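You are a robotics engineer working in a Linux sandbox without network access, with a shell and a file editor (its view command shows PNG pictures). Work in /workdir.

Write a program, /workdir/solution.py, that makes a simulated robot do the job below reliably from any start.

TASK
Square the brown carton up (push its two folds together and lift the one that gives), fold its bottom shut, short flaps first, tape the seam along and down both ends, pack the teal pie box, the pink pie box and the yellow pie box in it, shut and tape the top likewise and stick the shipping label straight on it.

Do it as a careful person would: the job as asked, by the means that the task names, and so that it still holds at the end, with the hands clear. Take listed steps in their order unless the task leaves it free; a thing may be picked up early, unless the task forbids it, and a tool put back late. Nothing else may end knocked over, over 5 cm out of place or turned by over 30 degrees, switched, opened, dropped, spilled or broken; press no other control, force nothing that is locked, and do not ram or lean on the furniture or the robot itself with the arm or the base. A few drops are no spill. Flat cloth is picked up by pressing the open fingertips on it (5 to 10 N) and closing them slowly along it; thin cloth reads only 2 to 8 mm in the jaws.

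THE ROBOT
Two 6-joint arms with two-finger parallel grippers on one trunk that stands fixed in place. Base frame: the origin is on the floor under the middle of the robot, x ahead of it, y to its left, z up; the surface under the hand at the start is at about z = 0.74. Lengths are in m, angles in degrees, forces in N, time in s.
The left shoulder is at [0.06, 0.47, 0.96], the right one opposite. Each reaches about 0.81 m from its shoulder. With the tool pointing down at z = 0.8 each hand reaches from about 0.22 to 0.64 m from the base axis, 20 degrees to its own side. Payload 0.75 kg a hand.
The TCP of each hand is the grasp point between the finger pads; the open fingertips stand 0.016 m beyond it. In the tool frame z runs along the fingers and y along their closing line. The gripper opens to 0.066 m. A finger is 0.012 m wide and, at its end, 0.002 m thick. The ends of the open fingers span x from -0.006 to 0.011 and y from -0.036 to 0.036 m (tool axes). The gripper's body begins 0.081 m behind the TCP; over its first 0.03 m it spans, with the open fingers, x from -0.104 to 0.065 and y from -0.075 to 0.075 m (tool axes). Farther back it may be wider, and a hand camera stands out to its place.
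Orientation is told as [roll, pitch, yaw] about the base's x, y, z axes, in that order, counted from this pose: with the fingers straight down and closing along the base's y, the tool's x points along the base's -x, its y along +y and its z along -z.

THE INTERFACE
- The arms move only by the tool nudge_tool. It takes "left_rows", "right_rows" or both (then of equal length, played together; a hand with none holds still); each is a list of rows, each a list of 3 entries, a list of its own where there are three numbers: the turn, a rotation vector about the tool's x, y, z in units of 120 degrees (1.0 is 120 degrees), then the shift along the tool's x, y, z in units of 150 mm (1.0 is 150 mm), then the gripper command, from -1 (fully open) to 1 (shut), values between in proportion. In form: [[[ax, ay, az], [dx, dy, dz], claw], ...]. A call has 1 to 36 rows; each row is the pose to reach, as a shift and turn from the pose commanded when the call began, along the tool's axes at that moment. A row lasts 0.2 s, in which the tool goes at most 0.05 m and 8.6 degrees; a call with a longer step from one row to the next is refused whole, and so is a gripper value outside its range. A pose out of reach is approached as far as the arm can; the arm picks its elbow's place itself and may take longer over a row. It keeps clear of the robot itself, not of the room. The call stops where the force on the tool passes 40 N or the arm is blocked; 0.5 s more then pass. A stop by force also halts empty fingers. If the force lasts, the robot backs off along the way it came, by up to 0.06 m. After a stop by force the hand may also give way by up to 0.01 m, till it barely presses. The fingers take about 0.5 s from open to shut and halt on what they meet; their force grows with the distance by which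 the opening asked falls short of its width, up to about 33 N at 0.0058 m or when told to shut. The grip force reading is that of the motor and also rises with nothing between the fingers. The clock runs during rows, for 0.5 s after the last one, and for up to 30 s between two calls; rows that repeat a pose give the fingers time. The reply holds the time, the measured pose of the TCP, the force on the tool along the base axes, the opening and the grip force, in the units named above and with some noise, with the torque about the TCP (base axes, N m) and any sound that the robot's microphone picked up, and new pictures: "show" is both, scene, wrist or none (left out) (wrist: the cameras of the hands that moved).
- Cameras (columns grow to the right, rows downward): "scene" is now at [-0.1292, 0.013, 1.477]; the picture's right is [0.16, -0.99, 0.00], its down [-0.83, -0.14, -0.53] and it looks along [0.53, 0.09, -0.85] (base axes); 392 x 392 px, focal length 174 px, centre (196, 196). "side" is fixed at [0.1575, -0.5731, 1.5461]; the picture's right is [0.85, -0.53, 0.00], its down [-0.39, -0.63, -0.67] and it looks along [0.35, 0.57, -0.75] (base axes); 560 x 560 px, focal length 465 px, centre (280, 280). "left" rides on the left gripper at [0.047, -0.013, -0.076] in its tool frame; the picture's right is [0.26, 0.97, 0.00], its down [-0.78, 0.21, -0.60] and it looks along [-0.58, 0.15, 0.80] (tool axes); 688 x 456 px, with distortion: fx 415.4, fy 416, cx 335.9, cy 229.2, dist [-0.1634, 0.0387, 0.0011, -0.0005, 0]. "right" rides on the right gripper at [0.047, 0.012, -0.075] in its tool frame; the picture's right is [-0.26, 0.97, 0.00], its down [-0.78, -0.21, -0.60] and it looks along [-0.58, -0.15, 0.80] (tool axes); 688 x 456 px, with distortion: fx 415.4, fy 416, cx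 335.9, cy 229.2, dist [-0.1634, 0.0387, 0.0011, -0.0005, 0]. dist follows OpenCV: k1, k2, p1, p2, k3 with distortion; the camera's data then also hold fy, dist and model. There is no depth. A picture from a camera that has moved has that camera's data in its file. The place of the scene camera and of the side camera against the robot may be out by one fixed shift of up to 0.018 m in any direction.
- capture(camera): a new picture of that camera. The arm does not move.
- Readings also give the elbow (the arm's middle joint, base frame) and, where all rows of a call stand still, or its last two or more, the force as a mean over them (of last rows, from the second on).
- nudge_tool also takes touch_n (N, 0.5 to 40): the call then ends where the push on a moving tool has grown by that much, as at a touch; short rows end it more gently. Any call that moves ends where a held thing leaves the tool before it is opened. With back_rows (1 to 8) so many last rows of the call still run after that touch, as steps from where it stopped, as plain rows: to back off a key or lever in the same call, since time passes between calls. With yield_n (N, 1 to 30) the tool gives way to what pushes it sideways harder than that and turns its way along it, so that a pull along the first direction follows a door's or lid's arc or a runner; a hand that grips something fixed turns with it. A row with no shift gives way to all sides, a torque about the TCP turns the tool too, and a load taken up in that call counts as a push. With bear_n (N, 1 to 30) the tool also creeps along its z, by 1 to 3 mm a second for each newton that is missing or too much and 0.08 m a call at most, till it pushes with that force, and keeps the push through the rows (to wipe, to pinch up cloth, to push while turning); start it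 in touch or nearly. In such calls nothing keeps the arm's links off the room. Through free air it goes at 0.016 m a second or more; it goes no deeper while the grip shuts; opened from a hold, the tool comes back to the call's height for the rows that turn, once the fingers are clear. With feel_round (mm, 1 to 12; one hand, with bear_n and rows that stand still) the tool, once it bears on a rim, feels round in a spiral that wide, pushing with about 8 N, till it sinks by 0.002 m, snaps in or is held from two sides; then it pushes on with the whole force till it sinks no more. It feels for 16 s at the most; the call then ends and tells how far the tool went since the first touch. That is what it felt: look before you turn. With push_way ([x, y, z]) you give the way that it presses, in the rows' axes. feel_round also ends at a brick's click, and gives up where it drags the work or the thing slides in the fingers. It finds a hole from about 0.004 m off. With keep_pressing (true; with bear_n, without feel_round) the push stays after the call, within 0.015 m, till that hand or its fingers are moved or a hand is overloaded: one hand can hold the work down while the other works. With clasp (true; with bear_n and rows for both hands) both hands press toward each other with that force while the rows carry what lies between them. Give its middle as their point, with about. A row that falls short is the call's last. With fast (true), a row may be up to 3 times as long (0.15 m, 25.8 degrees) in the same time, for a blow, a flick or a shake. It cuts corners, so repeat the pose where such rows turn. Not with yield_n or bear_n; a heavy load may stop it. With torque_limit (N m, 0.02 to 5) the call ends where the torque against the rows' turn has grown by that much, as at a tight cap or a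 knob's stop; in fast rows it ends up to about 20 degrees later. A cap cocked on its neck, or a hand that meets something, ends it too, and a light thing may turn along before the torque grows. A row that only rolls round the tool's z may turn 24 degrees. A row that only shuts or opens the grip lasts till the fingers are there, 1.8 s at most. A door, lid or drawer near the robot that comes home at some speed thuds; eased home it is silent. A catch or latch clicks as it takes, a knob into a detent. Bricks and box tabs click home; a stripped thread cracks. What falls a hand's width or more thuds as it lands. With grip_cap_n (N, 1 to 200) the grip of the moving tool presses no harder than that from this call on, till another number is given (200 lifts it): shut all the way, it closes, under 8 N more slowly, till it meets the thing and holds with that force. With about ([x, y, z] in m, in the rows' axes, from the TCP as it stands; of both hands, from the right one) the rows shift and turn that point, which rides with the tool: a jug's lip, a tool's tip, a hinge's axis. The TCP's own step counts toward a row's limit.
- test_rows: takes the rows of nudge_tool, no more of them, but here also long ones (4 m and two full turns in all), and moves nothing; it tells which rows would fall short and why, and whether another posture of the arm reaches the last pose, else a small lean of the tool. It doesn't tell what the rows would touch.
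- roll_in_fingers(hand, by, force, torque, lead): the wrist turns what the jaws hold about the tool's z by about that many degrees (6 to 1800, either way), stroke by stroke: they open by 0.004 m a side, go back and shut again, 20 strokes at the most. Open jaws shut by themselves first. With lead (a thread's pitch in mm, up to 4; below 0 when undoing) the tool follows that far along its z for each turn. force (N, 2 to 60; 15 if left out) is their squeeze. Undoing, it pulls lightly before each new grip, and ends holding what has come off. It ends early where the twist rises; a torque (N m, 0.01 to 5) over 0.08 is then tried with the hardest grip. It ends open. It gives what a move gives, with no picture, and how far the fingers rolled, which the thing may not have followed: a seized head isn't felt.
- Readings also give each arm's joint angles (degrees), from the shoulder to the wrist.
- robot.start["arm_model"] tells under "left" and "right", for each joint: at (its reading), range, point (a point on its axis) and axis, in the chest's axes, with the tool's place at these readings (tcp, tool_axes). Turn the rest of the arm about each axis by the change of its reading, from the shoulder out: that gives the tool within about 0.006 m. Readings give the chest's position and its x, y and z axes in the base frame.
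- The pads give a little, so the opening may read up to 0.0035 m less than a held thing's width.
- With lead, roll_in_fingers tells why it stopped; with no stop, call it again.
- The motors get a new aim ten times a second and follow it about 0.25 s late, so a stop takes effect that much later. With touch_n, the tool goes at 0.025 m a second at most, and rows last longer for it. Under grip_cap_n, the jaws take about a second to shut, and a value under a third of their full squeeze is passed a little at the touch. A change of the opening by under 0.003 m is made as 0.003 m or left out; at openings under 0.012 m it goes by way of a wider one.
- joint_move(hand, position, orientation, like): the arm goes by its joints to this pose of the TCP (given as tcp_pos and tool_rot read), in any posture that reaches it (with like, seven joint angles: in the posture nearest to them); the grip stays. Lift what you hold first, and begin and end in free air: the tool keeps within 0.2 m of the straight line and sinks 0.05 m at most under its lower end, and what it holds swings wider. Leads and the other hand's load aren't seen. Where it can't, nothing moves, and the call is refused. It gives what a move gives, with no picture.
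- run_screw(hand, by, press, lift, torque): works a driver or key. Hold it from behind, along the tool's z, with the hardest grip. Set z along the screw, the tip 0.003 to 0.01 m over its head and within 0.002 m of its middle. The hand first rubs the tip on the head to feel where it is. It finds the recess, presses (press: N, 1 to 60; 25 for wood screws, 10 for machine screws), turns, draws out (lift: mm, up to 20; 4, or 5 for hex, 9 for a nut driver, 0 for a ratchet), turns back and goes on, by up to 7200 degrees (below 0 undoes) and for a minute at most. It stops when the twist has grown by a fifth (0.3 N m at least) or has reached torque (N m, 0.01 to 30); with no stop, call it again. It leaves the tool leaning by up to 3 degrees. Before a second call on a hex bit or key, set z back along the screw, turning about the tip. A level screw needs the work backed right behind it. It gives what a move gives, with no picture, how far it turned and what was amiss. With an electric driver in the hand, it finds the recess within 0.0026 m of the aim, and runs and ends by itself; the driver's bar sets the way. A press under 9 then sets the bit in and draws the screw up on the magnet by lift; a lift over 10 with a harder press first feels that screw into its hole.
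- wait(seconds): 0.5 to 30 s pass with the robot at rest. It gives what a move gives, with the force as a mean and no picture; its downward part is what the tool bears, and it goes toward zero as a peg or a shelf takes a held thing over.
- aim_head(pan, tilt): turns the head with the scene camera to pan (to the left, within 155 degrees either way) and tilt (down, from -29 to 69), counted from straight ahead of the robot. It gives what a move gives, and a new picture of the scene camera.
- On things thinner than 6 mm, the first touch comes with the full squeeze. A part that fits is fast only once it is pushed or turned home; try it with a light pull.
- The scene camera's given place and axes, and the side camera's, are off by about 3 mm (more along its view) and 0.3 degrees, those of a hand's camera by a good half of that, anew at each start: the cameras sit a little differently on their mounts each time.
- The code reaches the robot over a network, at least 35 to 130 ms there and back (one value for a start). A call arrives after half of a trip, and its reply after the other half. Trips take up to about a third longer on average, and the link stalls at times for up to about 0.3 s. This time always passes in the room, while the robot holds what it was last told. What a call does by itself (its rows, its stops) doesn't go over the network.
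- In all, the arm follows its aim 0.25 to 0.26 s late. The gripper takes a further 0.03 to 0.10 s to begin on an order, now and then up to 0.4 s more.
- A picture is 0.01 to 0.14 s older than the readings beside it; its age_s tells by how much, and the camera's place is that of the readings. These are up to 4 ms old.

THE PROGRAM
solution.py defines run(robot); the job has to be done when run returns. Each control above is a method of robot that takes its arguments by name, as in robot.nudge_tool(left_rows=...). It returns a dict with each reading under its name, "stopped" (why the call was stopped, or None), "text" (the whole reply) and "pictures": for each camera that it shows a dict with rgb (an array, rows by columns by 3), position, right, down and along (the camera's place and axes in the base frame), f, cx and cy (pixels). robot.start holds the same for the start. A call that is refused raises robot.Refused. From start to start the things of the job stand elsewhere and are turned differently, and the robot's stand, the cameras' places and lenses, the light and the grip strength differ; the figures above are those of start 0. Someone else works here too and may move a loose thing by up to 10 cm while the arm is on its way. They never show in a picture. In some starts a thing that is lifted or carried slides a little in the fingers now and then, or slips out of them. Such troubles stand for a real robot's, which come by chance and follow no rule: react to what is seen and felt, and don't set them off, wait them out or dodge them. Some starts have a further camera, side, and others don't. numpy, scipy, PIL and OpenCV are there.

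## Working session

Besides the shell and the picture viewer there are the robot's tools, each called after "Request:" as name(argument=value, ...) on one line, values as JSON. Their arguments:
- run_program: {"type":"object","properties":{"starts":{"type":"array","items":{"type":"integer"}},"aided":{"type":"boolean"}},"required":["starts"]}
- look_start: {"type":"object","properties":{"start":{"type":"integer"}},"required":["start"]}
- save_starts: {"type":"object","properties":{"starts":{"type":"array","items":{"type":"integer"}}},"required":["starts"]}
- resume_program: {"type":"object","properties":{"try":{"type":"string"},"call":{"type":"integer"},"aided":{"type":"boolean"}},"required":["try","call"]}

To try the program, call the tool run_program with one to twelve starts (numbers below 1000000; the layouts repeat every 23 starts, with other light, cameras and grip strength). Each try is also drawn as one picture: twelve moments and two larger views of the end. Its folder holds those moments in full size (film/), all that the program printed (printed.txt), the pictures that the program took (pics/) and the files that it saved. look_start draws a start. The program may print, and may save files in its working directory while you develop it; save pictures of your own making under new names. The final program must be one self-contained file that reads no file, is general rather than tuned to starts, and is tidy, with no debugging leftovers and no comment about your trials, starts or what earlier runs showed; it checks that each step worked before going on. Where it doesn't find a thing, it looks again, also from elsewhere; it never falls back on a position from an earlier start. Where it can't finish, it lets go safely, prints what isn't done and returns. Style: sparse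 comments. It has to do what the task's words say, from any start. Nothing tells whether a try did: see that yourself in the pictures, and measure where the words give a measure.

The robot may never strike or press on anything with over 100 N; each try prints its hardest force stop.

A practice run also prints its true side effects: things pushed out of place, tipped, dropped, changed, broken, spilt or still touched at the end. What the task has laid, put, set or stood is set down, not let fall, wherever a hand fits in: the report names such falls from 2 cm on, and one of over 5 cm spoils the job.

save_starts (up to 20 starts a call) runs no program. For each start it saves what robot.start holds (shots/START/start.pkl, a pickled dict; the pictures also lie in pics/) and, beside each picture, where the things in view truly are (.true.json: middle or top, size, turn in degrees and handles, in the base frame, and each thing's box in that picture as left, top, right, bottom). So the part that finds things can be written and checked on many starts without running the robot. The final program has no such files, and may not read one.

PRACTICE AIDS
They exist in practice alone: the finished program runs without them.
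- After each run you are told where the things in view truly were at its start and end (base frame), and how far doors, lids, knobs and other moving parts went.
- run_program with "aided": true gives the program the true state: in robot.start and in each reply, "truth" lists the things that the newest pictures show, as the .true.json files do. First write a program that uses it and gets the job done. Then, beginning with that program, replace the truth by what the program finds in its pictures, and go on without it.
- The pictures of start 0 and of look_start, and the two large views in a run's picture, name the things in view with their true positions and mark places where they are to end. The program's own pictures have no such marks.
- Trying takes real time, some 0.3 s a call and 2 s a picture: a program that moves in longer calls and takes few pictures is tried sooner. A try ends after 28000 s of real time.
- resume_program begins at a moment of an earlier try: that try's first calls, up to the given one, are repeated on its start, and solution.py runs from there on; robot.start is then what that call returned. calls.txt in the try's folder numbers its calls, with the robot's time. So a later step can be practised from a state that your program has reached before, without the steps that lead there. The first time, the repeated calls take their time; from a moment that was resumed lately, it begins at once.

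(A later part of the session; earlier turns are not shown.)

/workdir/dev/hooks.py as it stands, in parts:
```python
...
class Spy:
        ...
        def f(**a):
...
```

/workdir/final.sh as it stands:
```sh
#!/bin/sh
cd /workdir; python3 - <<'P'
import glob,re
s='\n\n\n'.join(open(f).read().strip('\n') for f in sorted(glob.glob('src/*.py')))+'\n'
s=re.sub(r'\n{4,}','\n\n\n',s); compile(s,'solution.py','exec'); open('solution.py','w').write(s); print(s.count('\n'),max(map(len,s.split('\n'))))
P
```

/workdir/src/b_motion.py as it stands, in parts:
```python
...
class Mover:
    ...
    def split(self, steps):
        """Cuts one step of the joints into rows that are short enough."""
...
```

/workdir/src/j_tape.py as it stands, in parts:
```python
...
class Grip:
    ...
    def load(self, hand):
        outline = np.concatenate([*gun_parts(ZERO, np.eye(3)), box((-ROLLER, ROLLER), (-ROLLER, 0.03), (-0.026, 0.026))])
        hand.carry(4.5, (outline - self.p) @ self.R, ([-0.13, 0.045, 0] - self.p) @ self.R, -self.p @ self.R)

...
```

```bash
cd /workdir && export OMP_NUM_THREADS=1; python3 dev/tp.py 118 | cut -c1-250; grep -H "TROUBLE\|STOP\|REFUSED" runs/118*/log.txt | cut -c1-160; ./final.sh; wc solution.py; cp solution.py keep/v119.py; rm -rf keep/src119; cp -r src keep/src119; cat dev/fin.py
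```

```text
118/121 sq 19.9 b T g54,-193,-3 t 12,-1,4 | -103,1,-54 l-13 y1 w23.2 -100,-1,-6 l-13 y1 w23.2 | -96,-2,25 -102,-0,15 -0,2,15 | 111,4,-5 | 1rr 0R 1RRR
118/121 sq 19.4 t T g54,-194,-3 t 13,-0,5 | -99,12,-48 l-14 y2 w23.5 -99,2,-2 l-13 y1 w23.5 | -100,2,26 -102,3,14 3,1,14 | 110,7,-7 | 0r 1srr 0R 1RRR
118/123 sq 28.7 b T g52,-195,-4 t 11,1,17 | -100,-5,-53 l-14 y1 w23.2 -102,-2,1 l-12 y-0 w23.1 | -100,2,26 -98,2,13 3,-2,12 | 98,10,-6 | 1rr 0R 1RRR
118/123 sq 28.6 t T g52,-195,-4 t 12,0,7 | -101,11,-51 l-13 y0 w23.5 -100,-5,-2 l-13 y-1 w23.5 | -102,2,27 -101,-1,14 1,2,14 | 110,5,-9 | 0r 1srr 0R 1RRR
118/124 sq 25.1 b T g54,-194,-4 t 8,-1,13 | -104,5,-53 l-14 y1 w23.0 -103,-1,-4 l-13 y0 w23.0 | -96,3,25 -99,1,15 -0,2,15 | 102,4,-5 | 1rr 0R 1RRR
118/124 sq 24.6 t T g53,-193,-6 t 12,-0,6 | -102,12,-50 l-14 y2 w23.5 -100,1,-2 l-13 y-0 w23.7 | -95,-1,22 -100,5,14 1,1,15 | 110,7,-10 | -1r 1srr 0R 1RRR
118/125 sq 28.1 b T g53,-191,-4 t 10,0,17 | -102,-4,-50 l-13 y-1 w23.1 -101,-0,-3 l-13 y0 w23.1 | -101,6,27 -96,1,14 1,-1,14 | 98,6,-3 | 1rr 0R 1RRR
118/125 sq 27.0 t T g53,-192,-5 t 13,-0,5 | -99,12,-52 l-14 y1 w23.5 -99,-0,-4 l-13 y0 w23.5 | -95,3,28 -102,6,14 -0,2,15 | 110,6,-7 | -1r 1srr 0R 1RRR
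2584 124
  2584  13847 114992 solution.py
# fin.py RUN..: for final builds: bottom tape (2 views), top tape (2 views), last look
import sys,glob,json,cv2,numpy as np
def crop(f,p,half):
    j=json.load(open(f[:-3]+'json')); d=np.array(p)-j['position']; z=d@j['along']; F=j.get('f') or j['fx']
    u,v=j['cx']+F*(d@j['right'])/z,j['cy']+F*(d@j['down'])/z; k=95/(F*half/z); im=cv2.imread(f)
    im=cv2.warpAffine(cv2.GaussianBlur(im,(0,0),.6),np.array([[k,0,95-k*u],[0,k,95-k*v]]),(190,190)).astype(float)
    return np.clip(im*110/np.median(im[50:140,50:140]),0,255).astype('u1')
rows=[]
for d in sorted(sum([glob.glob('/workdir/runs/%s*'%a) for a in sys.argv[1:]],[])):
    P=sorted(glob.glob(d+'/pics/*.png'),key=lambda f:int(f.split('/')[-1].split('_')[0])); N=[f.split('_')[-1][0:2] for f in P]
    J=lambda i:json.load(open(P[i][:-3]+'json'))
    T=[i for i in range(3,len(P)) if N[i-3:i+1]==['sc','le','ri','ri'] and J(i)['position'][1]>-.42 and J(i)['position'][2]<1.13 and J(i)['position'][0]>.5]
    zs=[J(i)['position'][2] for i in T]; hi=[i for i,z in zip(T,zs) if z>min(zs)+.035]; I=[]
    for i,z in ((hi[-1],.915),(T[-1],.842)): I+=[crop(P[i-2],(.37,-.09,z-.015),.13),crop(P[i],(.49,-.165,z-.02),.1)]
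    I.append(crop(P[-1],(.4,-.113,.842),.13)); r=np.hstack(I); cv2.putText(r,d.split('start')[1],(3,16),0,.6,(0,255,255),2); rows.append(r)
rows+=[rows[0]*0]*(len(rows)%2)
cv2.imwrite('/tmp/m.png',np.vstack([np.hstack(rows[i:i+2]) for i in range(0,len(rows),2)]))
```

Request:
run_program(starts=[126,127,128,129,130,131])

```text
start 126: the program ran to its end; ended at 1184 s after 711 calls; force stops 0; side effects: none; picture: runs/119_start126/film.png
truly, at the start (base frame, m): brown carton middle [0.403, -0.126, 0.742], turned -64.0 degrees; pie box middle [0.389, 0.121, 0.762], turned -18.0 degrees; brown carton inside top [0.363, -0.145, 0.818], turned -64.0 degrees; pie box middle [0.414, 0.197, 0.762], turned -18.0 degrees; pie box middle [0.44, 0.273, 0.762], turned -18.0 degrees; shipping label middle [0.611, 0.119, 0.815], turned -92.0 degrees; brown carton left wall middle [0.39, -0.099, 0.748], turned to 2.0 degrees (shut 90.0, open 0.0); brown carton left bottom flap middle [0.313, -0.136, 0.748], turned to 0.0 degrees (shut 90.0, open 0.0); brown carton front bottom flap middle [0.323, -0.165, 0.742], turned to 0.0 degrees (shut 90.0, open 0.0); brown carton left top flap middle [0.466, -0.062, 0.748], turned to 0.0 degrees (shut 90.0, open 0.0); brown carton front top flap middle [0.483, -0.087, 0.742], turned to 0.0 degrees (shut 90.0, open 0.0); brown carton back wall middle [0.468, -0.261, 0.751], turned to 178.0 degrees (shut 90.0, open 0.0); brown carton back bottom flap middle [0.388, -0.3, 0.751], turned to 0.0 degrees (shut 90.0, open 0.0); order tray middle [0.414, 0.197, 0.745], turned -108.0 degrees; brown carton back top flap middle [0.548, -0.222, 0.751], turned to 0.0 degrees (shut 90.0, open 0.0); brown carton right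 wall middle [0.482, -0.288, 0.744], turned to 2.0 degrees (shut 90.0, open 0.0)
truly, at the end (base frame, m): brown carton middle [0.356, -0.179, 0.792], turned 150.0 degrees; pie box middle [0.455, -0.147, 0.765], turned -118.0 degrees; brown carton inside top [0.394, -0.112, 0.748], turned 150.0 degrees; pie box middle [0.323, -0.074, 0.765], turned -115.0 degrees; pie box middle [0.39, -0.111, 0.762], turned -119.0 degrees; shipping label middle [0.409, -0.077, 0.845], turned -120.0 degrees; red tape gun middle [0.469, -0.563, 0.773], turned 2.0 degrees; tool tray middle [0.468, -0.562, 0.745], turned -88.0 degrees; brown carton front top flap middle [0.375, -0.145, 0.843], turned to 90.2 degrees (shut 90.0, open 0.0); brown carton left top flap middle [0.45, -0.146, 0.839], turned to 90.0 degrees (shut 90.0, open 0.0); brown carton left wall middle [0.484, -0.163, 0.792], turned to 87.4 degrees (shut 90.0, open 0.0); order tray middle [0.414, 0.197, 0.745], turned -108.0 degrees; brown carton back top flap middle [0.407, -0.075, 0.843], turned to 90.3 degrees (shut 90.0, open 0.0); brown carton right top flap middle [0.332, -0.075, 0.839], turned to 90.0 degrees (shut 90.0, open 0.0)
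truly, parts that move: brown carton left wall turns from 90 (shut) to 0 (open) degrees: 2 at the start, 2 to 123.4 on the way, 87.4 at the end; brown carton left bottom flap turns from 90 (shut) to 0 (open) degrees: 0 at the start, -0.1 to 127.6 on the way, 89.7 at the end; brown carton front bottom flap turns from 90 (shut) to 0 (open) degrees: 0 at the start, -1.7 to 90.3 on the way, 90 at the end; brown carton left top flap turns from 90 (shut) to 0 (open) degrees: 0 at the start, 0 to 127.9 on the way, 90 at the end; brown carton front top flap turns from 90 (shut) to 0 (open) degrees: 0 at the start, -50.2 to 90.3 on the way, 90.2 at the end; brown carton back wall turns from 90 (shut) to 0 (open) degrees: 178 at the start, 56.6 to 178 on the way, 92.6 at the end; brown carton back bottom flap turns from 90 (shut) to 0 (open) degrees: 0 at the start, -4.4 to 90.3 on the way, 90 at the end; brown carton back top flap turns from 90 (shut) to 0 (open) degrees: 0 at the start, -7.9 to 90.3 on the way, 90.3 at the end
The carton is packed, taped and labelled.

start 127: the program ran to its end; ended at 1280 s after 767 calls; force stops 0; side effects: none; picture: runs/119_start127/film.png
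truly, at the start (base frame, m): brown carton middle [0.476, -0.132, 0.742], turned -100.0 degrees; pie box middle [0.539, 0.156, 0.762], turned 93.0 degrees; brown carton inside top [0.432, -0.125, 0.818], turned -100.0 degrees; pie box middle [0.46, 0.151, 0.762], turned 93.0 degrees; pie box middle [0.38, 0.147, 0.762], turned 93.0 degrees; shipping label middle [0.651, 0.116, 0.815], turned -73.0 degrees; order tray middle [0.46, 0.151, 0.745], turned 3.0 degrees; brown carton left bottom flap middle [0.398, -0.088, 0.748], turned to 0.0 degrees (shut 90.0, open 0.0); brown carton front bottom flap middle [0.389, -0.117, 0.742], turned to 0.0 degrees (shut 90.0, open 0.0); brown carton left wall middle [0.481, -0.103, 0.748], turned to 2.0 degrees (shut 90.0, open 0.0); brown carton back bottom flap middle [0.363, -0.265, 0.751], turned to 0.0 degrees (shut 90.0, open 0.0); brown carton back wall middle [0.45, -0.28, 0.751], turned to 178.0 degrees (shut 90.0, open 0.0); brown carton left top flap middle [0.565, -0.117, 0.748], turned to 0.0 degrees (shut 90.0, open 0.0); brown carton front top flap middle [0.564, -0.148, 0.742], turned to 0.0 degrees (shut 90.0, open 0.0); brown carton back top flap middle [0.538, -0.295, 0.751], turned to 0.0 degrees (shut 90.0, open 0.0); label feeder middle [0.675, 0.124, 0.777], turned -73.0 degrees
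truly, at the end (base frame, m): brown carton middle [0.357, -0.179, 0.792], turned 151.0 degrees; pie box middle [0.456, -0.15, 0.765], turned 60.0 degrees; pie box middle [0.321, -0.073, 0.765], turned -115.0 degrees; pie box middle [0.391, -0.109, 0.762], turned -119.0 degrees; shipping label middle [0.406, -0.076, 0.845], turned -119.0 degrees; red tape gun middle [0.516, -0.539, 0.773], turned -19.0 degrees; tool tray middle [0.518, -0.531, 0.745], turned -105.0 degrees; brown carton front top flap middle [0.376, -0.146, 0.843], turned to 90.2 degrees (shut 90.0, open 0.0); brown carton left top flap middle [0.451, -0.145, 0.839], turned to 90.0 degrees (shut 90.0, open 0.0); brown carton left wall middle [0.485, -0.162, 0.792], turned to 87.4 degrees (shut 90.0, open 0.0); brown carton back top flap middle [0.407, -0.075, 0.843], turned to 90.3 degrees (shut 90.0, open 0.0); brown carton right top flap middle [0.332, -0.076, 0.839], turned to 90.0 degrees (shut 90.0, open 0.0)
truly, parts that move: brown carton left bottom flap turns from 90 (shut) to 0 (open) degrees: 0 at the start, 0 to 122.8 on the way, 89.7 at the end; brown carton front bottom flap turns from 90 (shut) to 0 (open) degrees: 0 at the start, -2.5 to 90.3 on the way, 90 at the end; brown carton left wall turns from 90 (shut) to 0 (open) degrees: 2 at the start, 2 to 123.8 on the way, 87.4 at the end; brown carton back bottom flap turns from 90 (shut) to 0 (open) degrees: 0 at the start, -1.7 to 90.3 on the way, 90 at the end; brown carton back wall turns from 90 (shut) to 0 (open) degrees: 178 at the start, 56.2 to 178 on the way, 92.6 at the end; brown carton left top flap turns from 90 (shut) to 0 (open) degrees: 0 at the start, 0 to 127.2 on the way, 90 at the end; brown carton front top flap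 turns from 90 (shut) to 0 (open) degrees: 0 at the start, -50.3 to 90.3 on the way, 90.2 at the end; brown carton back top flap turns from 90 (shut) to 0 (open) degrees: 0 at the start, -5.3 to 90.3 on the way, 90.3 at the end
Trouble: the yellow pie box has been moved.
Trouble: a move was stopped: stopped in row 4 (left hand): the held thing left the tool; the commanded pose is now the measured one.
The carton is packed, taped and labelled.

start 128: the program ran to its end; ended at 1238 s after 745 calls; force stops 0; side effects: none; picture: runs/119_start128/film.png
truly, at the start (base frame, m): brown carton middle [0.451, -0.072, 0.742], turned -96.0 degrees; pie box middle [0.461, 0.123, 0.762], turned -3.0 degrees; brown carton inside top [0.406, -0.067, 0.818], turned -96.0 degrees; pie box middle [0.465, 0.203, 0.762], turned -3.0 degrees; pie box middle [0.469, 0.283, 0.762], turned -3.0 degrees; shipping label middle [0.66, 0.127, 0.815], turned -89.0 degrees; brown carton left bottom flap middle [0.369, -0.033, 0.748], turned to 0.0 degrees (shut 90.0, open 0.0); brown carton front bottom flap middle [0.362, -0.062, 0.742], turned to 0.0 degrees (shut 90.0, open 0.0); order tray middle [0.465, 0.203, 0.745], turned -93.0 degrees; brown carton left wall middle [0.454, -0.042, 0.748], turned to 2.0 degrees (shut 90.0, open 0.0); brown carton back bottom flap middle [0.346, -0.211, 0.751], turned to 0.0 degrees (shut 90.0, open 0.0); brown carton back wall middle [0.434, -0.221, 0.751], turned to 178.0 degrees (shut 90.0, open 0.0); brown carton left top flap middle [0.538, -0.051, 0.748], turned to 0.0 degrees (shut 90.0, open 0.0); brown carton right bottom flap middle [0.347, -0.242, 0.744], turned to -0.0 degrees (shut 90.0, open 0.0); brown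 carton front top flap middle [0.539, -0.081, 0.742], turned to 0.0 degrees (shut 90.0, open 0.0); brown carton right wall middle [0.431, -0.251, 0.744], turned to 2.0 degrees (shut 90.0, open 0.0)
truly, at the end (base frame, m): brown carton middle [0.348, -0.179, 0.792], turned 151.0 degrees; pie box middle [0.448, -0.149, 0.765], turned -120.0 degrees; brown carton inside top [0.386, -0.112, 0.748], turned 151.0 degrees; pie box middle [0.317, -0.07, 0.765], turned -115.0 degrees; pie box middle [0.383, -0.108, 0.762], turned -119.0 degrees; shipping label middle [0.4, -0.076, 0.845], turned -119.0 degrees; red tape gun middle [0.546, -0.46, 0.773], turned 12.0 degrees; brown carton front top flap middle [0.367, -0.146, 0.843], turned to 90.2 degrees (shut 90.0, open 0.0); tool tray middle [0.545, -0.462, 0.745], turned -79.0 degrees; brown carton left top flap middle [0.442, -0.145, 0.839], turned to 90.0 degrees (shut 90.0, open 0.0); brown carton left wall middle [0.476, -0.162, 0.792], turned to 87.4 degrees (shut 90.0, open 0.0); order tray middle [0.465, 0.203, 0.745], turned -93.0 degrees; brown carton right top flap middle [0.323, -0.076, 0.839], turned to 90.0 degrees (shut 90.0, open 0.0); brown carton back top flap middle [0.398, -0.075, 0.843], turned to 90.3 degrees (shut 90.0, open 0.0)
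truly, parts that move: brown carton left bottom flap turns from 90 (shut) to 0 (open) degrees: 0 at the start, 0 to 132.9 on the way, 89.7 at the end; brown carton front bottom flap turns from 90 (shut) to 0 (open) degrees: 0 at the start, -1 to 90.3 on the way, 90 at the end; brown carton left wall turns from 90 (shut) to 0 (open) degrees: 2 at the start, 2 to 124.3 on the way, 87.4 at the end; brown carton back bottom flap turns from 90 (shut) to 0 (open) degrees: 0 at the start, -1.7 to 90.3 on the way, 90 at the end; brown carton back wall turns from 90 (shut) to 0 (open) degrees: 178 at the start, 55.7 to 178 on the way, 92.6 at the end; brown carton left top flap turns from 90 (shut) to 0 (open) degrees: 0 at the start, 0 to 128.2 on the way, 90 at the end; brown carton right bottom flap turns from 90 (shut) to 0 (open) degrees: -0 at the start, -0 to 108.3 on the way, 89.7 at the end; brown carton front top flap turns from 90 (shut) to 0 (open) degrees: 0 at the start, -50.1 to 90.3 on the way, 90.2 at the end
Trouble: the yellow pie box has been moved.
The carton is packed, taped and labelled.

start 129: the program ran to its end; ended at 1248 s after 728 calls; force stops 0; side effects: none; picture: runs/119_start129/film.png
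truly, at the start (base frame, m): brown carton middle [0.42, -0.09, 0.742], turned -118.0 degrees; pie box middle [0.486, 0.222, 0.762], turned 103.0 degrees; brown carton inside top [0.381, -0.069, 0.818], turned -118.0 degrees; pie box middle [0.408, 0.204, 0.762], turned 103.0 degrees; pie box middle [0.33, 0.186, 0.762], turned 103.0 degrees; shipping label middle [0.625, 0.117, 0.815], turned -68.0 degrees; brown carton left bottom flap middle [0.359, -0.024, 0.748], turned to 0.0 degrees (shut 90.0, open 0.0); brown carton front bottom flap middle [0.342, -0.049, 0.742], turned to 0.0 degrees (shut 90.0, open 0.0); brown carton left wall middle [0.434, -0.063, 0.748], turned to 2.0 degrees (shut 90.0, open 0.0); brown carton back bottom flap middle [0.272, -0.182, 0.751], turned to 0.0 degrees (shut 90.0, open 0.0); brown carton back wall middle [0.351, -0.223, 0.751], turned to 178.0 degrees (shut 90.0, open 0.0); brown carton left top flap middle [0.51, -0.103, 0.748], turned to 0.0 degrees (shut 90.0, open 0.0); order tray middle [0.408, 0.204, 0.745], turned 13.0 degrees; brown carton front top flap middle [0.499, -0.131, 0.742], turned to 0.0 degrees (shut 90.0, open 0.0); brown carton back top flap middle [0.429, -0.264, 0.751], turned to 0.0 degrees (shut 90.0, open 0.0); label feeder middle [0.649, 0.127, 0.777], turned -68.0 degrees
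truly, at the end (base frame, m): brown carton middle [0.357, -0.18, 0.792], turned 150.0 degrees; pie box middle [0.459, -0.15, 0.765], turned 59.0 degrees; brown carton inside top [0.396, -0.114, 0.748], turned 150.0 degrees; pie box middle [0.328, -0.074, 0.765], turned 64.0 degrees; pie box middle [0.393, -0.107, 0.762], turned 60.0 degrees; shipping label middle [0.409, -0.077, 0.845], turned -120.0 degrees; red tape gun middle [0.47, -0.513, 0.773], turned 14.0 degrees; tool tray middle [0.472, -0.511, 0.745], turned -75.0 degrees; brown carton front top flap middle [0.377, -0.147, 0.843], turned to 90.2 degrees (shut 90.0, open 0.0); brown carton left top flap middle [0.452, -0.148, 0.839], turned to 90.0 degrees (shut 90.0, open 0.0); order tray middle [0.408, 0.204, 0.745], turned 13.0 degrees; brown carton left wall middle [0.486, -0.165, 0.792], turned to 87.4 degrees (shut 90.0, open 0.0); brown carton back top flap middle [0.41, -0.077, 0.843], turned to 90.3 degrees (shut 90.0, open 0.0); brown carton right top flap middle [0.334, -0.076, 0.839], turned to 90.0 degrees (shut 90.0, open 0.0)
truly, parts that move: brown carton left bottom flap turns from 90 (shut) to 0 (open) degrees: 0 at the start, 0 to 120.6 on the way, 89.7 at the end; brown carton front bottom flap turns from 90 (shut) to 0 (open) degrees: 0 at the start, -2.2 to 90.3 on the way, 90 at the end; brown carton left wall turns from 90 (shut) to 0 (open) degrees: 2 at the start, 2 to 122.2 on the way, 87.4 at the end; brown carton back bottom flap turns from 90 (shut) to 0 (open) degrees: 0 at the start, -1.7 to 90.3 on the way, 90 at the end; brown carton back wall turns from 90 (shut) to 0 (open) degrees: 178 at the start, 57.8 to 178 on the way, 92.6 at the end; brown carton left top flap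 turns from 90 (shut) to 0 (open) degrees: 0 at the start, 0 to 125.1 on the way, 90 at the end; brown carton front top flap turns from 90 (shut) to 0 (open) degrees: 0 at the start, -50.6 to 90.3 on the way, 90.2 at the end; brown carton back top flap turns from 90 (shut) to 0 (open) degrees: 0 at the start, -6 to 90.3 on the way, 90.3 at the end
The carton is packed, taped and labelled.

start 130: the program ran to its end; ended at 1313 s after 781 calls; force stops 0; side effects: none; picture: runs/119_start130/film.png
truly, at the start (base frame, m): brown carton middle [0.394, -0.13, 0.742], turned -44.0 degrees; pie box middle [0.454, 0.217, 0.762], turned 93.0 degrees; brown carton inside top [0.363, -0.162, 0.818], turned -44.0 degrees; pie box middle [0.375, 0.213, 0.762], turned 93.0 degrees; pie box middle [0.295, 0.208, 0.762], turned 93.0 degrees; shipping label middle [0.557, 0.175, 0.815], turned -90.0 degrees; brown carton left wall middle [0.373, -0.109, 0.748], turned to 2.0 degrees (shut 90.0, open 0.0); brown carton left bottom flap middle [0.314, -0.17, 0.748], turned to 0.0 degrees (shut 90.0, open 0.0); brown carton left top flap middle [0.432, -0.048, 0.748], turned to 0.0 degrees (shut 90.0, open 0.0); brown carton front bottom flap middle [0.333, -0.194, 0.742], turned to 0.0 degrees (shut 90.0, open 0.0); brown carton front top flap middle [0.456, -0.067, 0.742], turned to 0.0 degrees (shut 90.0, open 0.0); order tray middle [0.375, 0.213, 0.745], turned 3.0 degrees; label feeder middle [0.583, 0.175, 0.777], turned -90.0 degrees; brown carton back wall middle [0.502, -0.235, 0.751], turned to 178.0 degrees (shut 90.0, open 0.0); brown carton back bottom flap middle [0.44, -0.298, 0.751], turned to 0.0 degrees (shut 90.0, open 0.0);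 brown carton back top flap middle [0.564, -0.171, 0.751], turned to 0.0 degrees (shut 90.0, open 0.0)
truly, at the end (base frame, m): brown carton middle [0.358, -0.179, 0.792], turned 151.0 degrees; pie box middle [0.457, -0.148, 0.765], turned 58.0 degrees; brown carton inside top [0.396, -0.112, 0.748], turned 151.0 degrees; pie box middle [0.325, -0.076, 0.765], turned 65.0 degrees; pie box middle [0.392, -0.113, 0.762], turned 61.0 degrees; shipping label middle [0.408, -0.076, 0.845], turned -118.0 degrees; red tape gun middle [0.434, -0.567, 0.773], turned -4.0 degrees; tool tray middle [0.434, -0.567, 0.745], turned -93.0 degrees; brown carton front top flap middle [0.377, -0.146, 0.843], turned to 90.2 degrees (shut 90.0, open 0.0); brown carton left top flap middle [0.452, -0.145, 0.839], turned to 90.0 degrees (shut 90.0, open 0.0); order tray middle [0.375, 0.213, 0.745], turned 3.0 degrees; brown carton left wall middle [0.486, -0.162, 0.792], turned to 87.5 degrees (shut 90.0, open 0.0); brown carton right top flap middle [0.333, -0.076, 0.839], turned to 90.0 degrees (shut 90.0, open 0.0); brown carton back top flap middle [0.409, -0.075, 0.843], turned to 90.3 degrees (shut 90.0, open 0.0)
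truly, parts that move: brown carton left wall turns from 90 (shut) to 0 (open) degrees: 2 at the start, 2 to 125.1 on the way, 87.5 at the end; brown carton left bottom flap turns from 90 (shut) to 0 (open) degrees: 0 at the start, 0 to 124.4 on the way, 89.7 at the end; brown carton left top flap turns from 90 (shut) to 0 (open) degrees: 0 at the start, 0 to 126.7 on the way, 90 at the end; brown carton front bottom flap turns from 90 (shut) to 0 (open) degrees: 0 at the start, -1.4 to 90.3 on the way, 90 at the end; brown carton front top flap turns from 90 (shut) to 0 (open) degrees: 0 at the start, -50.5 to 90.3 on the way, 90.2 at the end; brown carton back wall turns from 90 (shut) to 0 (open) degrees: 178 at the start, 54.9 to 178 on the way, 92.5 at the end; brown carton back bottom flap turns from 90 (shut) to 0 (open) degrees: 0 at the start, -1.9 to 90.3 on the way, 90 at the end; brown carton back top flap turns from 90 (shut) to 0 (open) degrees: 0 at the start, -1.9 to 90.3 on the way, 90.3 at the end
Trouble: a move was stopped: stopped in row 4 (left hand): the held thing left the tool; the commanded pose is now the measured one.
The carton is packed, taped and labelled.

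start 131: the program ran to its end; ended at 1261 s after 754 calls; force stops 0; side effects: none; picture: runs/119_start131/film.png
truly, at the start (base frame, m): brown carton middle [0.477, -0.129, 0.742], turned -89.0 degrees; pie box middle [0.313, 0.187, 0.762], turned -101.0 degrees; brown carton inside top [0.433, -0.13, 0.818], turned -89.0 degrees; pie box middle [0.392, 0.172, 0.762], turned -101.0 degrees; pie box middle [0.471, 0.158, 0.762], turned -101.0 degrees; shipping label middle [0.607, 0.114, 0.815], turned -108.0 degrees; order tray middle [0.392, 0.172, 0.745], turned 169.0 degrees; brown carton left bottom flap middle [0.392, -0.1, 0.748], turned to 0.0 degrees (shut 90.0, open 0.0); brown carton front bottom flap middle [0.389, -0.131, 0.742], turned to 0.0 degrees (shut 90.0, open 0.0); brown carton left wall middle [0.477, -0.099, 0.748], turned to 2.0 degrees (shut 90.0, open 0.0); brown carton back bottom flap middle [0.39, -0.28, 0.751], turned to 0.0 degrees (shut 90.0, open 0.0); label feeder middle [0.632, 0.106, 0.777], turned -108.0 degrees; brown carton right bottom flap middle [0.395, -0.31, 0.744], turned to -0.0 degrees (shut 90.0, open 0.0); brown carton back wall middle [0.479, -0.279, 0.751], turned to 178.0 degrees (shut 90.0, open 0.0); brown carton left top flap middle [0.562, -0.098, 0.748], turned to 0.0 degrees (shut 90.0, open 0.0); brown carton front top flap middle [0.566, -0.128, 0.742], turned to 0.0 degrees (shut 90.0, open 0.0)
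truly, at the end (base frame, m): brown carton middle [0.359, -0.181, 0.792], turned 149.0 degrees; pie box middle [0.458, -0.155, 0.765], turned -120.0 degrees; brown carton inside top [0.399, -0.115, 0.748], turned 149.0 degrees; pie box middle [0.33, -0.08, 0.765], turned -117.0 degrees; pie box middle [0.397, -0.112, 0.761], turned -120.0 degrees; shipping label middle [0.415, -0.081, 0.845], turned -120.0 degrees; red tape gun middle [0.447, -0.543, 0.773], turned -19.0 degrees; tool tray middle [0.447, -0.538, 0.745], turned -108.0 degrees; brown carton front top flap middle [0.379, -0.148, 0.843], turned to 90.2 degrees (shut 90.0, open 0.0); brown carton left top flap middle [0.454, -0.15, 0.839], turned to 90.0 degrees (shut 90.0, open 0.0); brown carton left wall middle [0.488, -0.168, 0.792], turned to 87.4 degrees (shut 90.0, open 0.0); order tray middle [0.392, 0.172, 0.745], turned 169.0 degrees; brown carton back top flap middle [0.413, -0.078, 0.843], turned to 90.3 degrees (shut 90.0, open 0.0); brown carton right top flap middle [0.338, -0.077, 0.839], turned to 90.0 degrees (shut 90.0, open 0.0)
truly, parts that move: brown carton left bottom flap turns from 90 (shut) to 0 (open) degrees: 0 at the start, 0 to 124.1 on the way, 89.7 at the end; brown carton front bottom flap turns from 90 (shut) to 0 (open) degrees: 0 at the start, -4 to 90.3 on the way, 90 at the end; brown carton left wall turns from 90 (shut) to 0 (open) degrees: 2 at the start, 2 to 123.5 on the way, 87.4 at the end; brown carton back bottom flap turns from 90 (shut) to 0 (open) degrees: 0 at the start, -3.9 to 90.3 on the way, 90 at the end; brown carton right bottom flap turns from 90 (shut) to 0 (open) degrees: -0 at the start, -0 to 106.6 on the way, 89.7 at the end; brown carton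 back wall turns from 90 (shut) to 0 (open) degrees: 178 at the start, 56.5 to 178 on the way, 92.6 at the end; brown carton left top flap turns from 90 (shut) to 0 (open) degrees: 0 at the start, 0 to 129.1 on the way, 90 at the end; brown carton front top flap turns from 90 (shut) to 0 (open) degrees: 0 at the start, -50.2 to 90.3 on the way, 90.2 at the end
Trouble: the flaps did not shut.
The carton is packed, taped and labelled.
```

```bash
cd /workdir; python3 dev/fin.py 119
```

```text
(no output)
```

View /tmp/m.png

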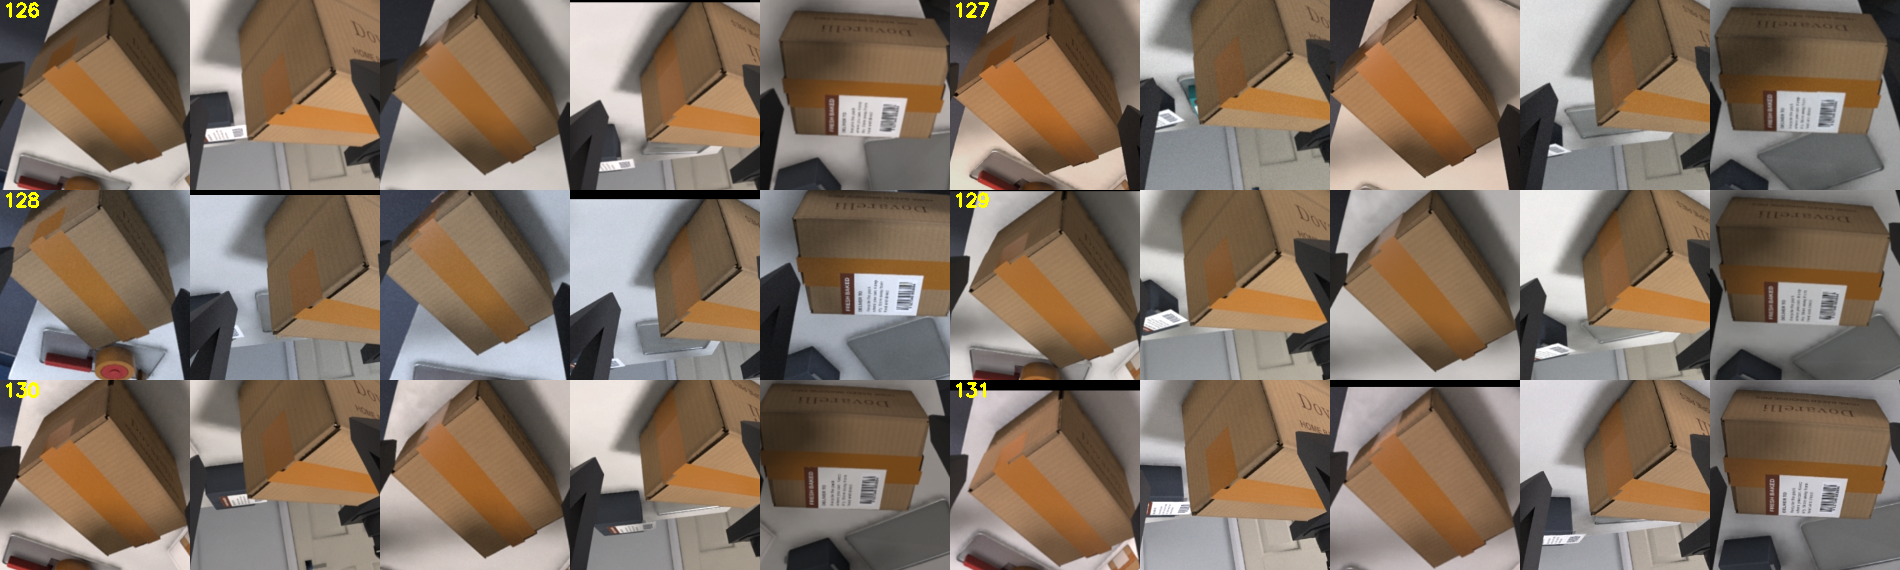

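```bash
cd /workdir && sed -n '/^def take_pie/,/^def /p;/^def pack_pies/,$p' src/k_pack.py; sed -n '/^def find_pies/,/^def /p' src/*.py; cat dev/raw.py; for s in 127 128; do python3 - $s <<'E'
import sys,glob,json
P=sorted(glob.glob('/workdir/runs/119_start%s/pics/*left.json'%sys.argv[1]),key=lambda f:int(f.split('/')[-1].split('_')[0]))
print(' '.join('%s:%.2f,%.2f,%.2f'%(f.split('/')[-1].split('_')[0],*json.load(open(f))['position']) for f in P[-26:-5]))
E
done
```

```text
def take_pie(bot, colour):
    toward = sight_pie(bot, colour)
    bot.go(hold=1, left=round_pie(bot, colour, toward).up(0.04).opened(0.066))
    closer = fit(pie_lid, bot.pies[colour], (0.004, 0.004, 2, 0.001), [bot.view('left')], PIE_TINTS[colour],
                 (0.005, 0.003, 0.002))
    need(closer.match > 0.4, 'the %s pie box has been moved' % colour)
    bot.pies[colour], bot.things[colour] = closer.values, pie_parts(closer.values)
    aim = round_pie(bot, colour, toward)
    bot.go(hold=1, left=aim.back(0.026))
    bot.settle('left', tries=2)
    bot.go(step=0.008, hold=1, left=aim)
    bot.settle('left', within=0.002, tries=2, limit=0.008)
    bot.grip('left', 0, 5, grip_cap_n=6)
    need(holds_pie(bot), 'the fingers missed the %s pie box' % colour)
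    bot.left.carry(1.0, (bot.things.pop(colour)[0] - aim.p) @ aim.R)
    return bot.left.aim


def in_carton(carton, along, far, height, tilt, lean, w=0.0):
def pack_pies(bot):
    for _ in range(5):
        look_inside(bot)
        if len(bot.packed) == len(PIES):
            return
        open_for_packing(bot)
        if len(bot.packed) == 2:
            part_pies(bot)
        pack_pie(bot, next(colour for colour in PIES if colour not in bot.packed))
    raise Trouble('the pie boxes are not all in the carton')


def ready_top(bot):
    """Bends the opened flap back, and turns the carton to where it is shut."""
    carton = bot.carton.facing(0)
    if min(carton.flaps[FAR], carton.flaps[NEAR]) < -25:
        look(bot, *HANDS)
        bot.carton = bot.carton.facing(0)
        bend_flap(bot, 17, -6)
    bot.carton = bot.carton.facing(WORK[2] - 180)
    if not near_to(bot.carton, (*WORK[:2], WORK[2] - 180), (0.03, 0.03, 12)):
        slide(bot, (*WORK[:2], WORK[2] - 180), partial(flap_pinch, side=1), [(bot.carton.x + 0.015, -0.1, bot.carton.yaw)])
    bring_to_work(bot)


def find_pies(bot):
    wanted = set(PIES) - set(bot.packed)
    for tilt, spot in product((-20, 15), ((0.44, 0.2), (0.42, 0.29), (0.42, 0.08), (0.52, 0.2), (0.34, 0.2), (0.45, -0.1))):
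        bot.face('left', np.r_[spot, PIE_LEVEL], 0.42, tilt=tilt)
        wanted -= note_pies(bot, spot, 0.24)
        if not wanted:
            return
    raise Trouble('the %s pie box was not found' % min(wanted))


def find_things(bot):
import numpy as np
from scipy.spatial.transform import Rotation as Ro
class Raw:
    def __init__(s,robot): s.r=robot; s.last=robot.start
    def R(s,h): return Ro.from_euler('xyz',s.last[h+'_tool_rot'],degrees=True).as_matrix()@np.diag([-1.,1,-1])
    def mv(s,h,d,w,n=3,hold=1,turn=(0,0,0),**k):
        R=s.R(h); v=R.T@np.array(d)/1000/.15; t=R.T@np.array(turn)/120
        s.last=s.r.nudge_tool(**{h+'_rows':[[(t*min(1,i/n)).tolist(),(v*min(1,i/n)).tolist(),1-w/33] for i in range(1,n+1+hold)]},**k)
        s.show(h,(d,w))
    def show(s,h,what=''):
        T={t['name']:t for t in s.r.capture(camera='scene')['truth']}; f=T.get('brown carton front bottom flap',{})
        print(what,s.last[h+'_tcp_pos'],s.last[h+'_width'],s.last[h+'_wrist_force'],f.get('centre'),f.get('now'))
449:0.48,0.10,0.89 473:0.27,0.17,1.15 476:0.31,0.24,1.16 487:0.40,0.08,0.98 489:0.40,0.10,0.89 496:0.27,0.17,1.15 501:0.27,0.17,1.15 504:0.31,0.24,1.16 515:0.49,0.07,0.99 517:0.49,0.09,0.89 532:0.27,0.17,1.15 537:0.27,0.17,1.15 540:0.31,0.24,1.16 551:0.48,0.07,0.99 553:0.48,0.09,0.89 572:0.27,0.17,1.15 577:0.27,0.17,1.15 599:0.27,0.17,1.15 615:0.32,0.09,1.15 631:0.32,0.10,1.15 654:0.32,0.10,1.15
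423:0.39,0.12,0.99 425:0.41,0.13,0.89 445:0.29,0.17,1.16 448:0.30,0.24,1.16 450:0.39,0.20,0.99 452:0.41,0.20,0.90 476:0.29,0.17,1.15 479:0.30,0.24,1.17 489:0.39,0.28,0.99 491:0.42,0.28,0.89 498:0.29,0.17,1.15 503:0.29,0.17,1.16 506:0.30,0.24,1.17 516:0.41,0.19,0.99 518:0.43,0.19,0.90 540:0.29,0.17,1.16 545:0.29,0.17,1.16 570:0.29,0.17,1.16 585:0.31,0.10,1.16 601:0.31,0.10,1.16 624:0.31,0.10,1.16
```

```bash
cd /workdir && cmp solution.py keep/v119.py && echo same && wc -l solution.py && ls runs | tail -8
```

```text
same
2584 solution.py
118_start124
118_start125
119_start126
119_start127
119_start128
119_start129
119_start130
119_start131
```

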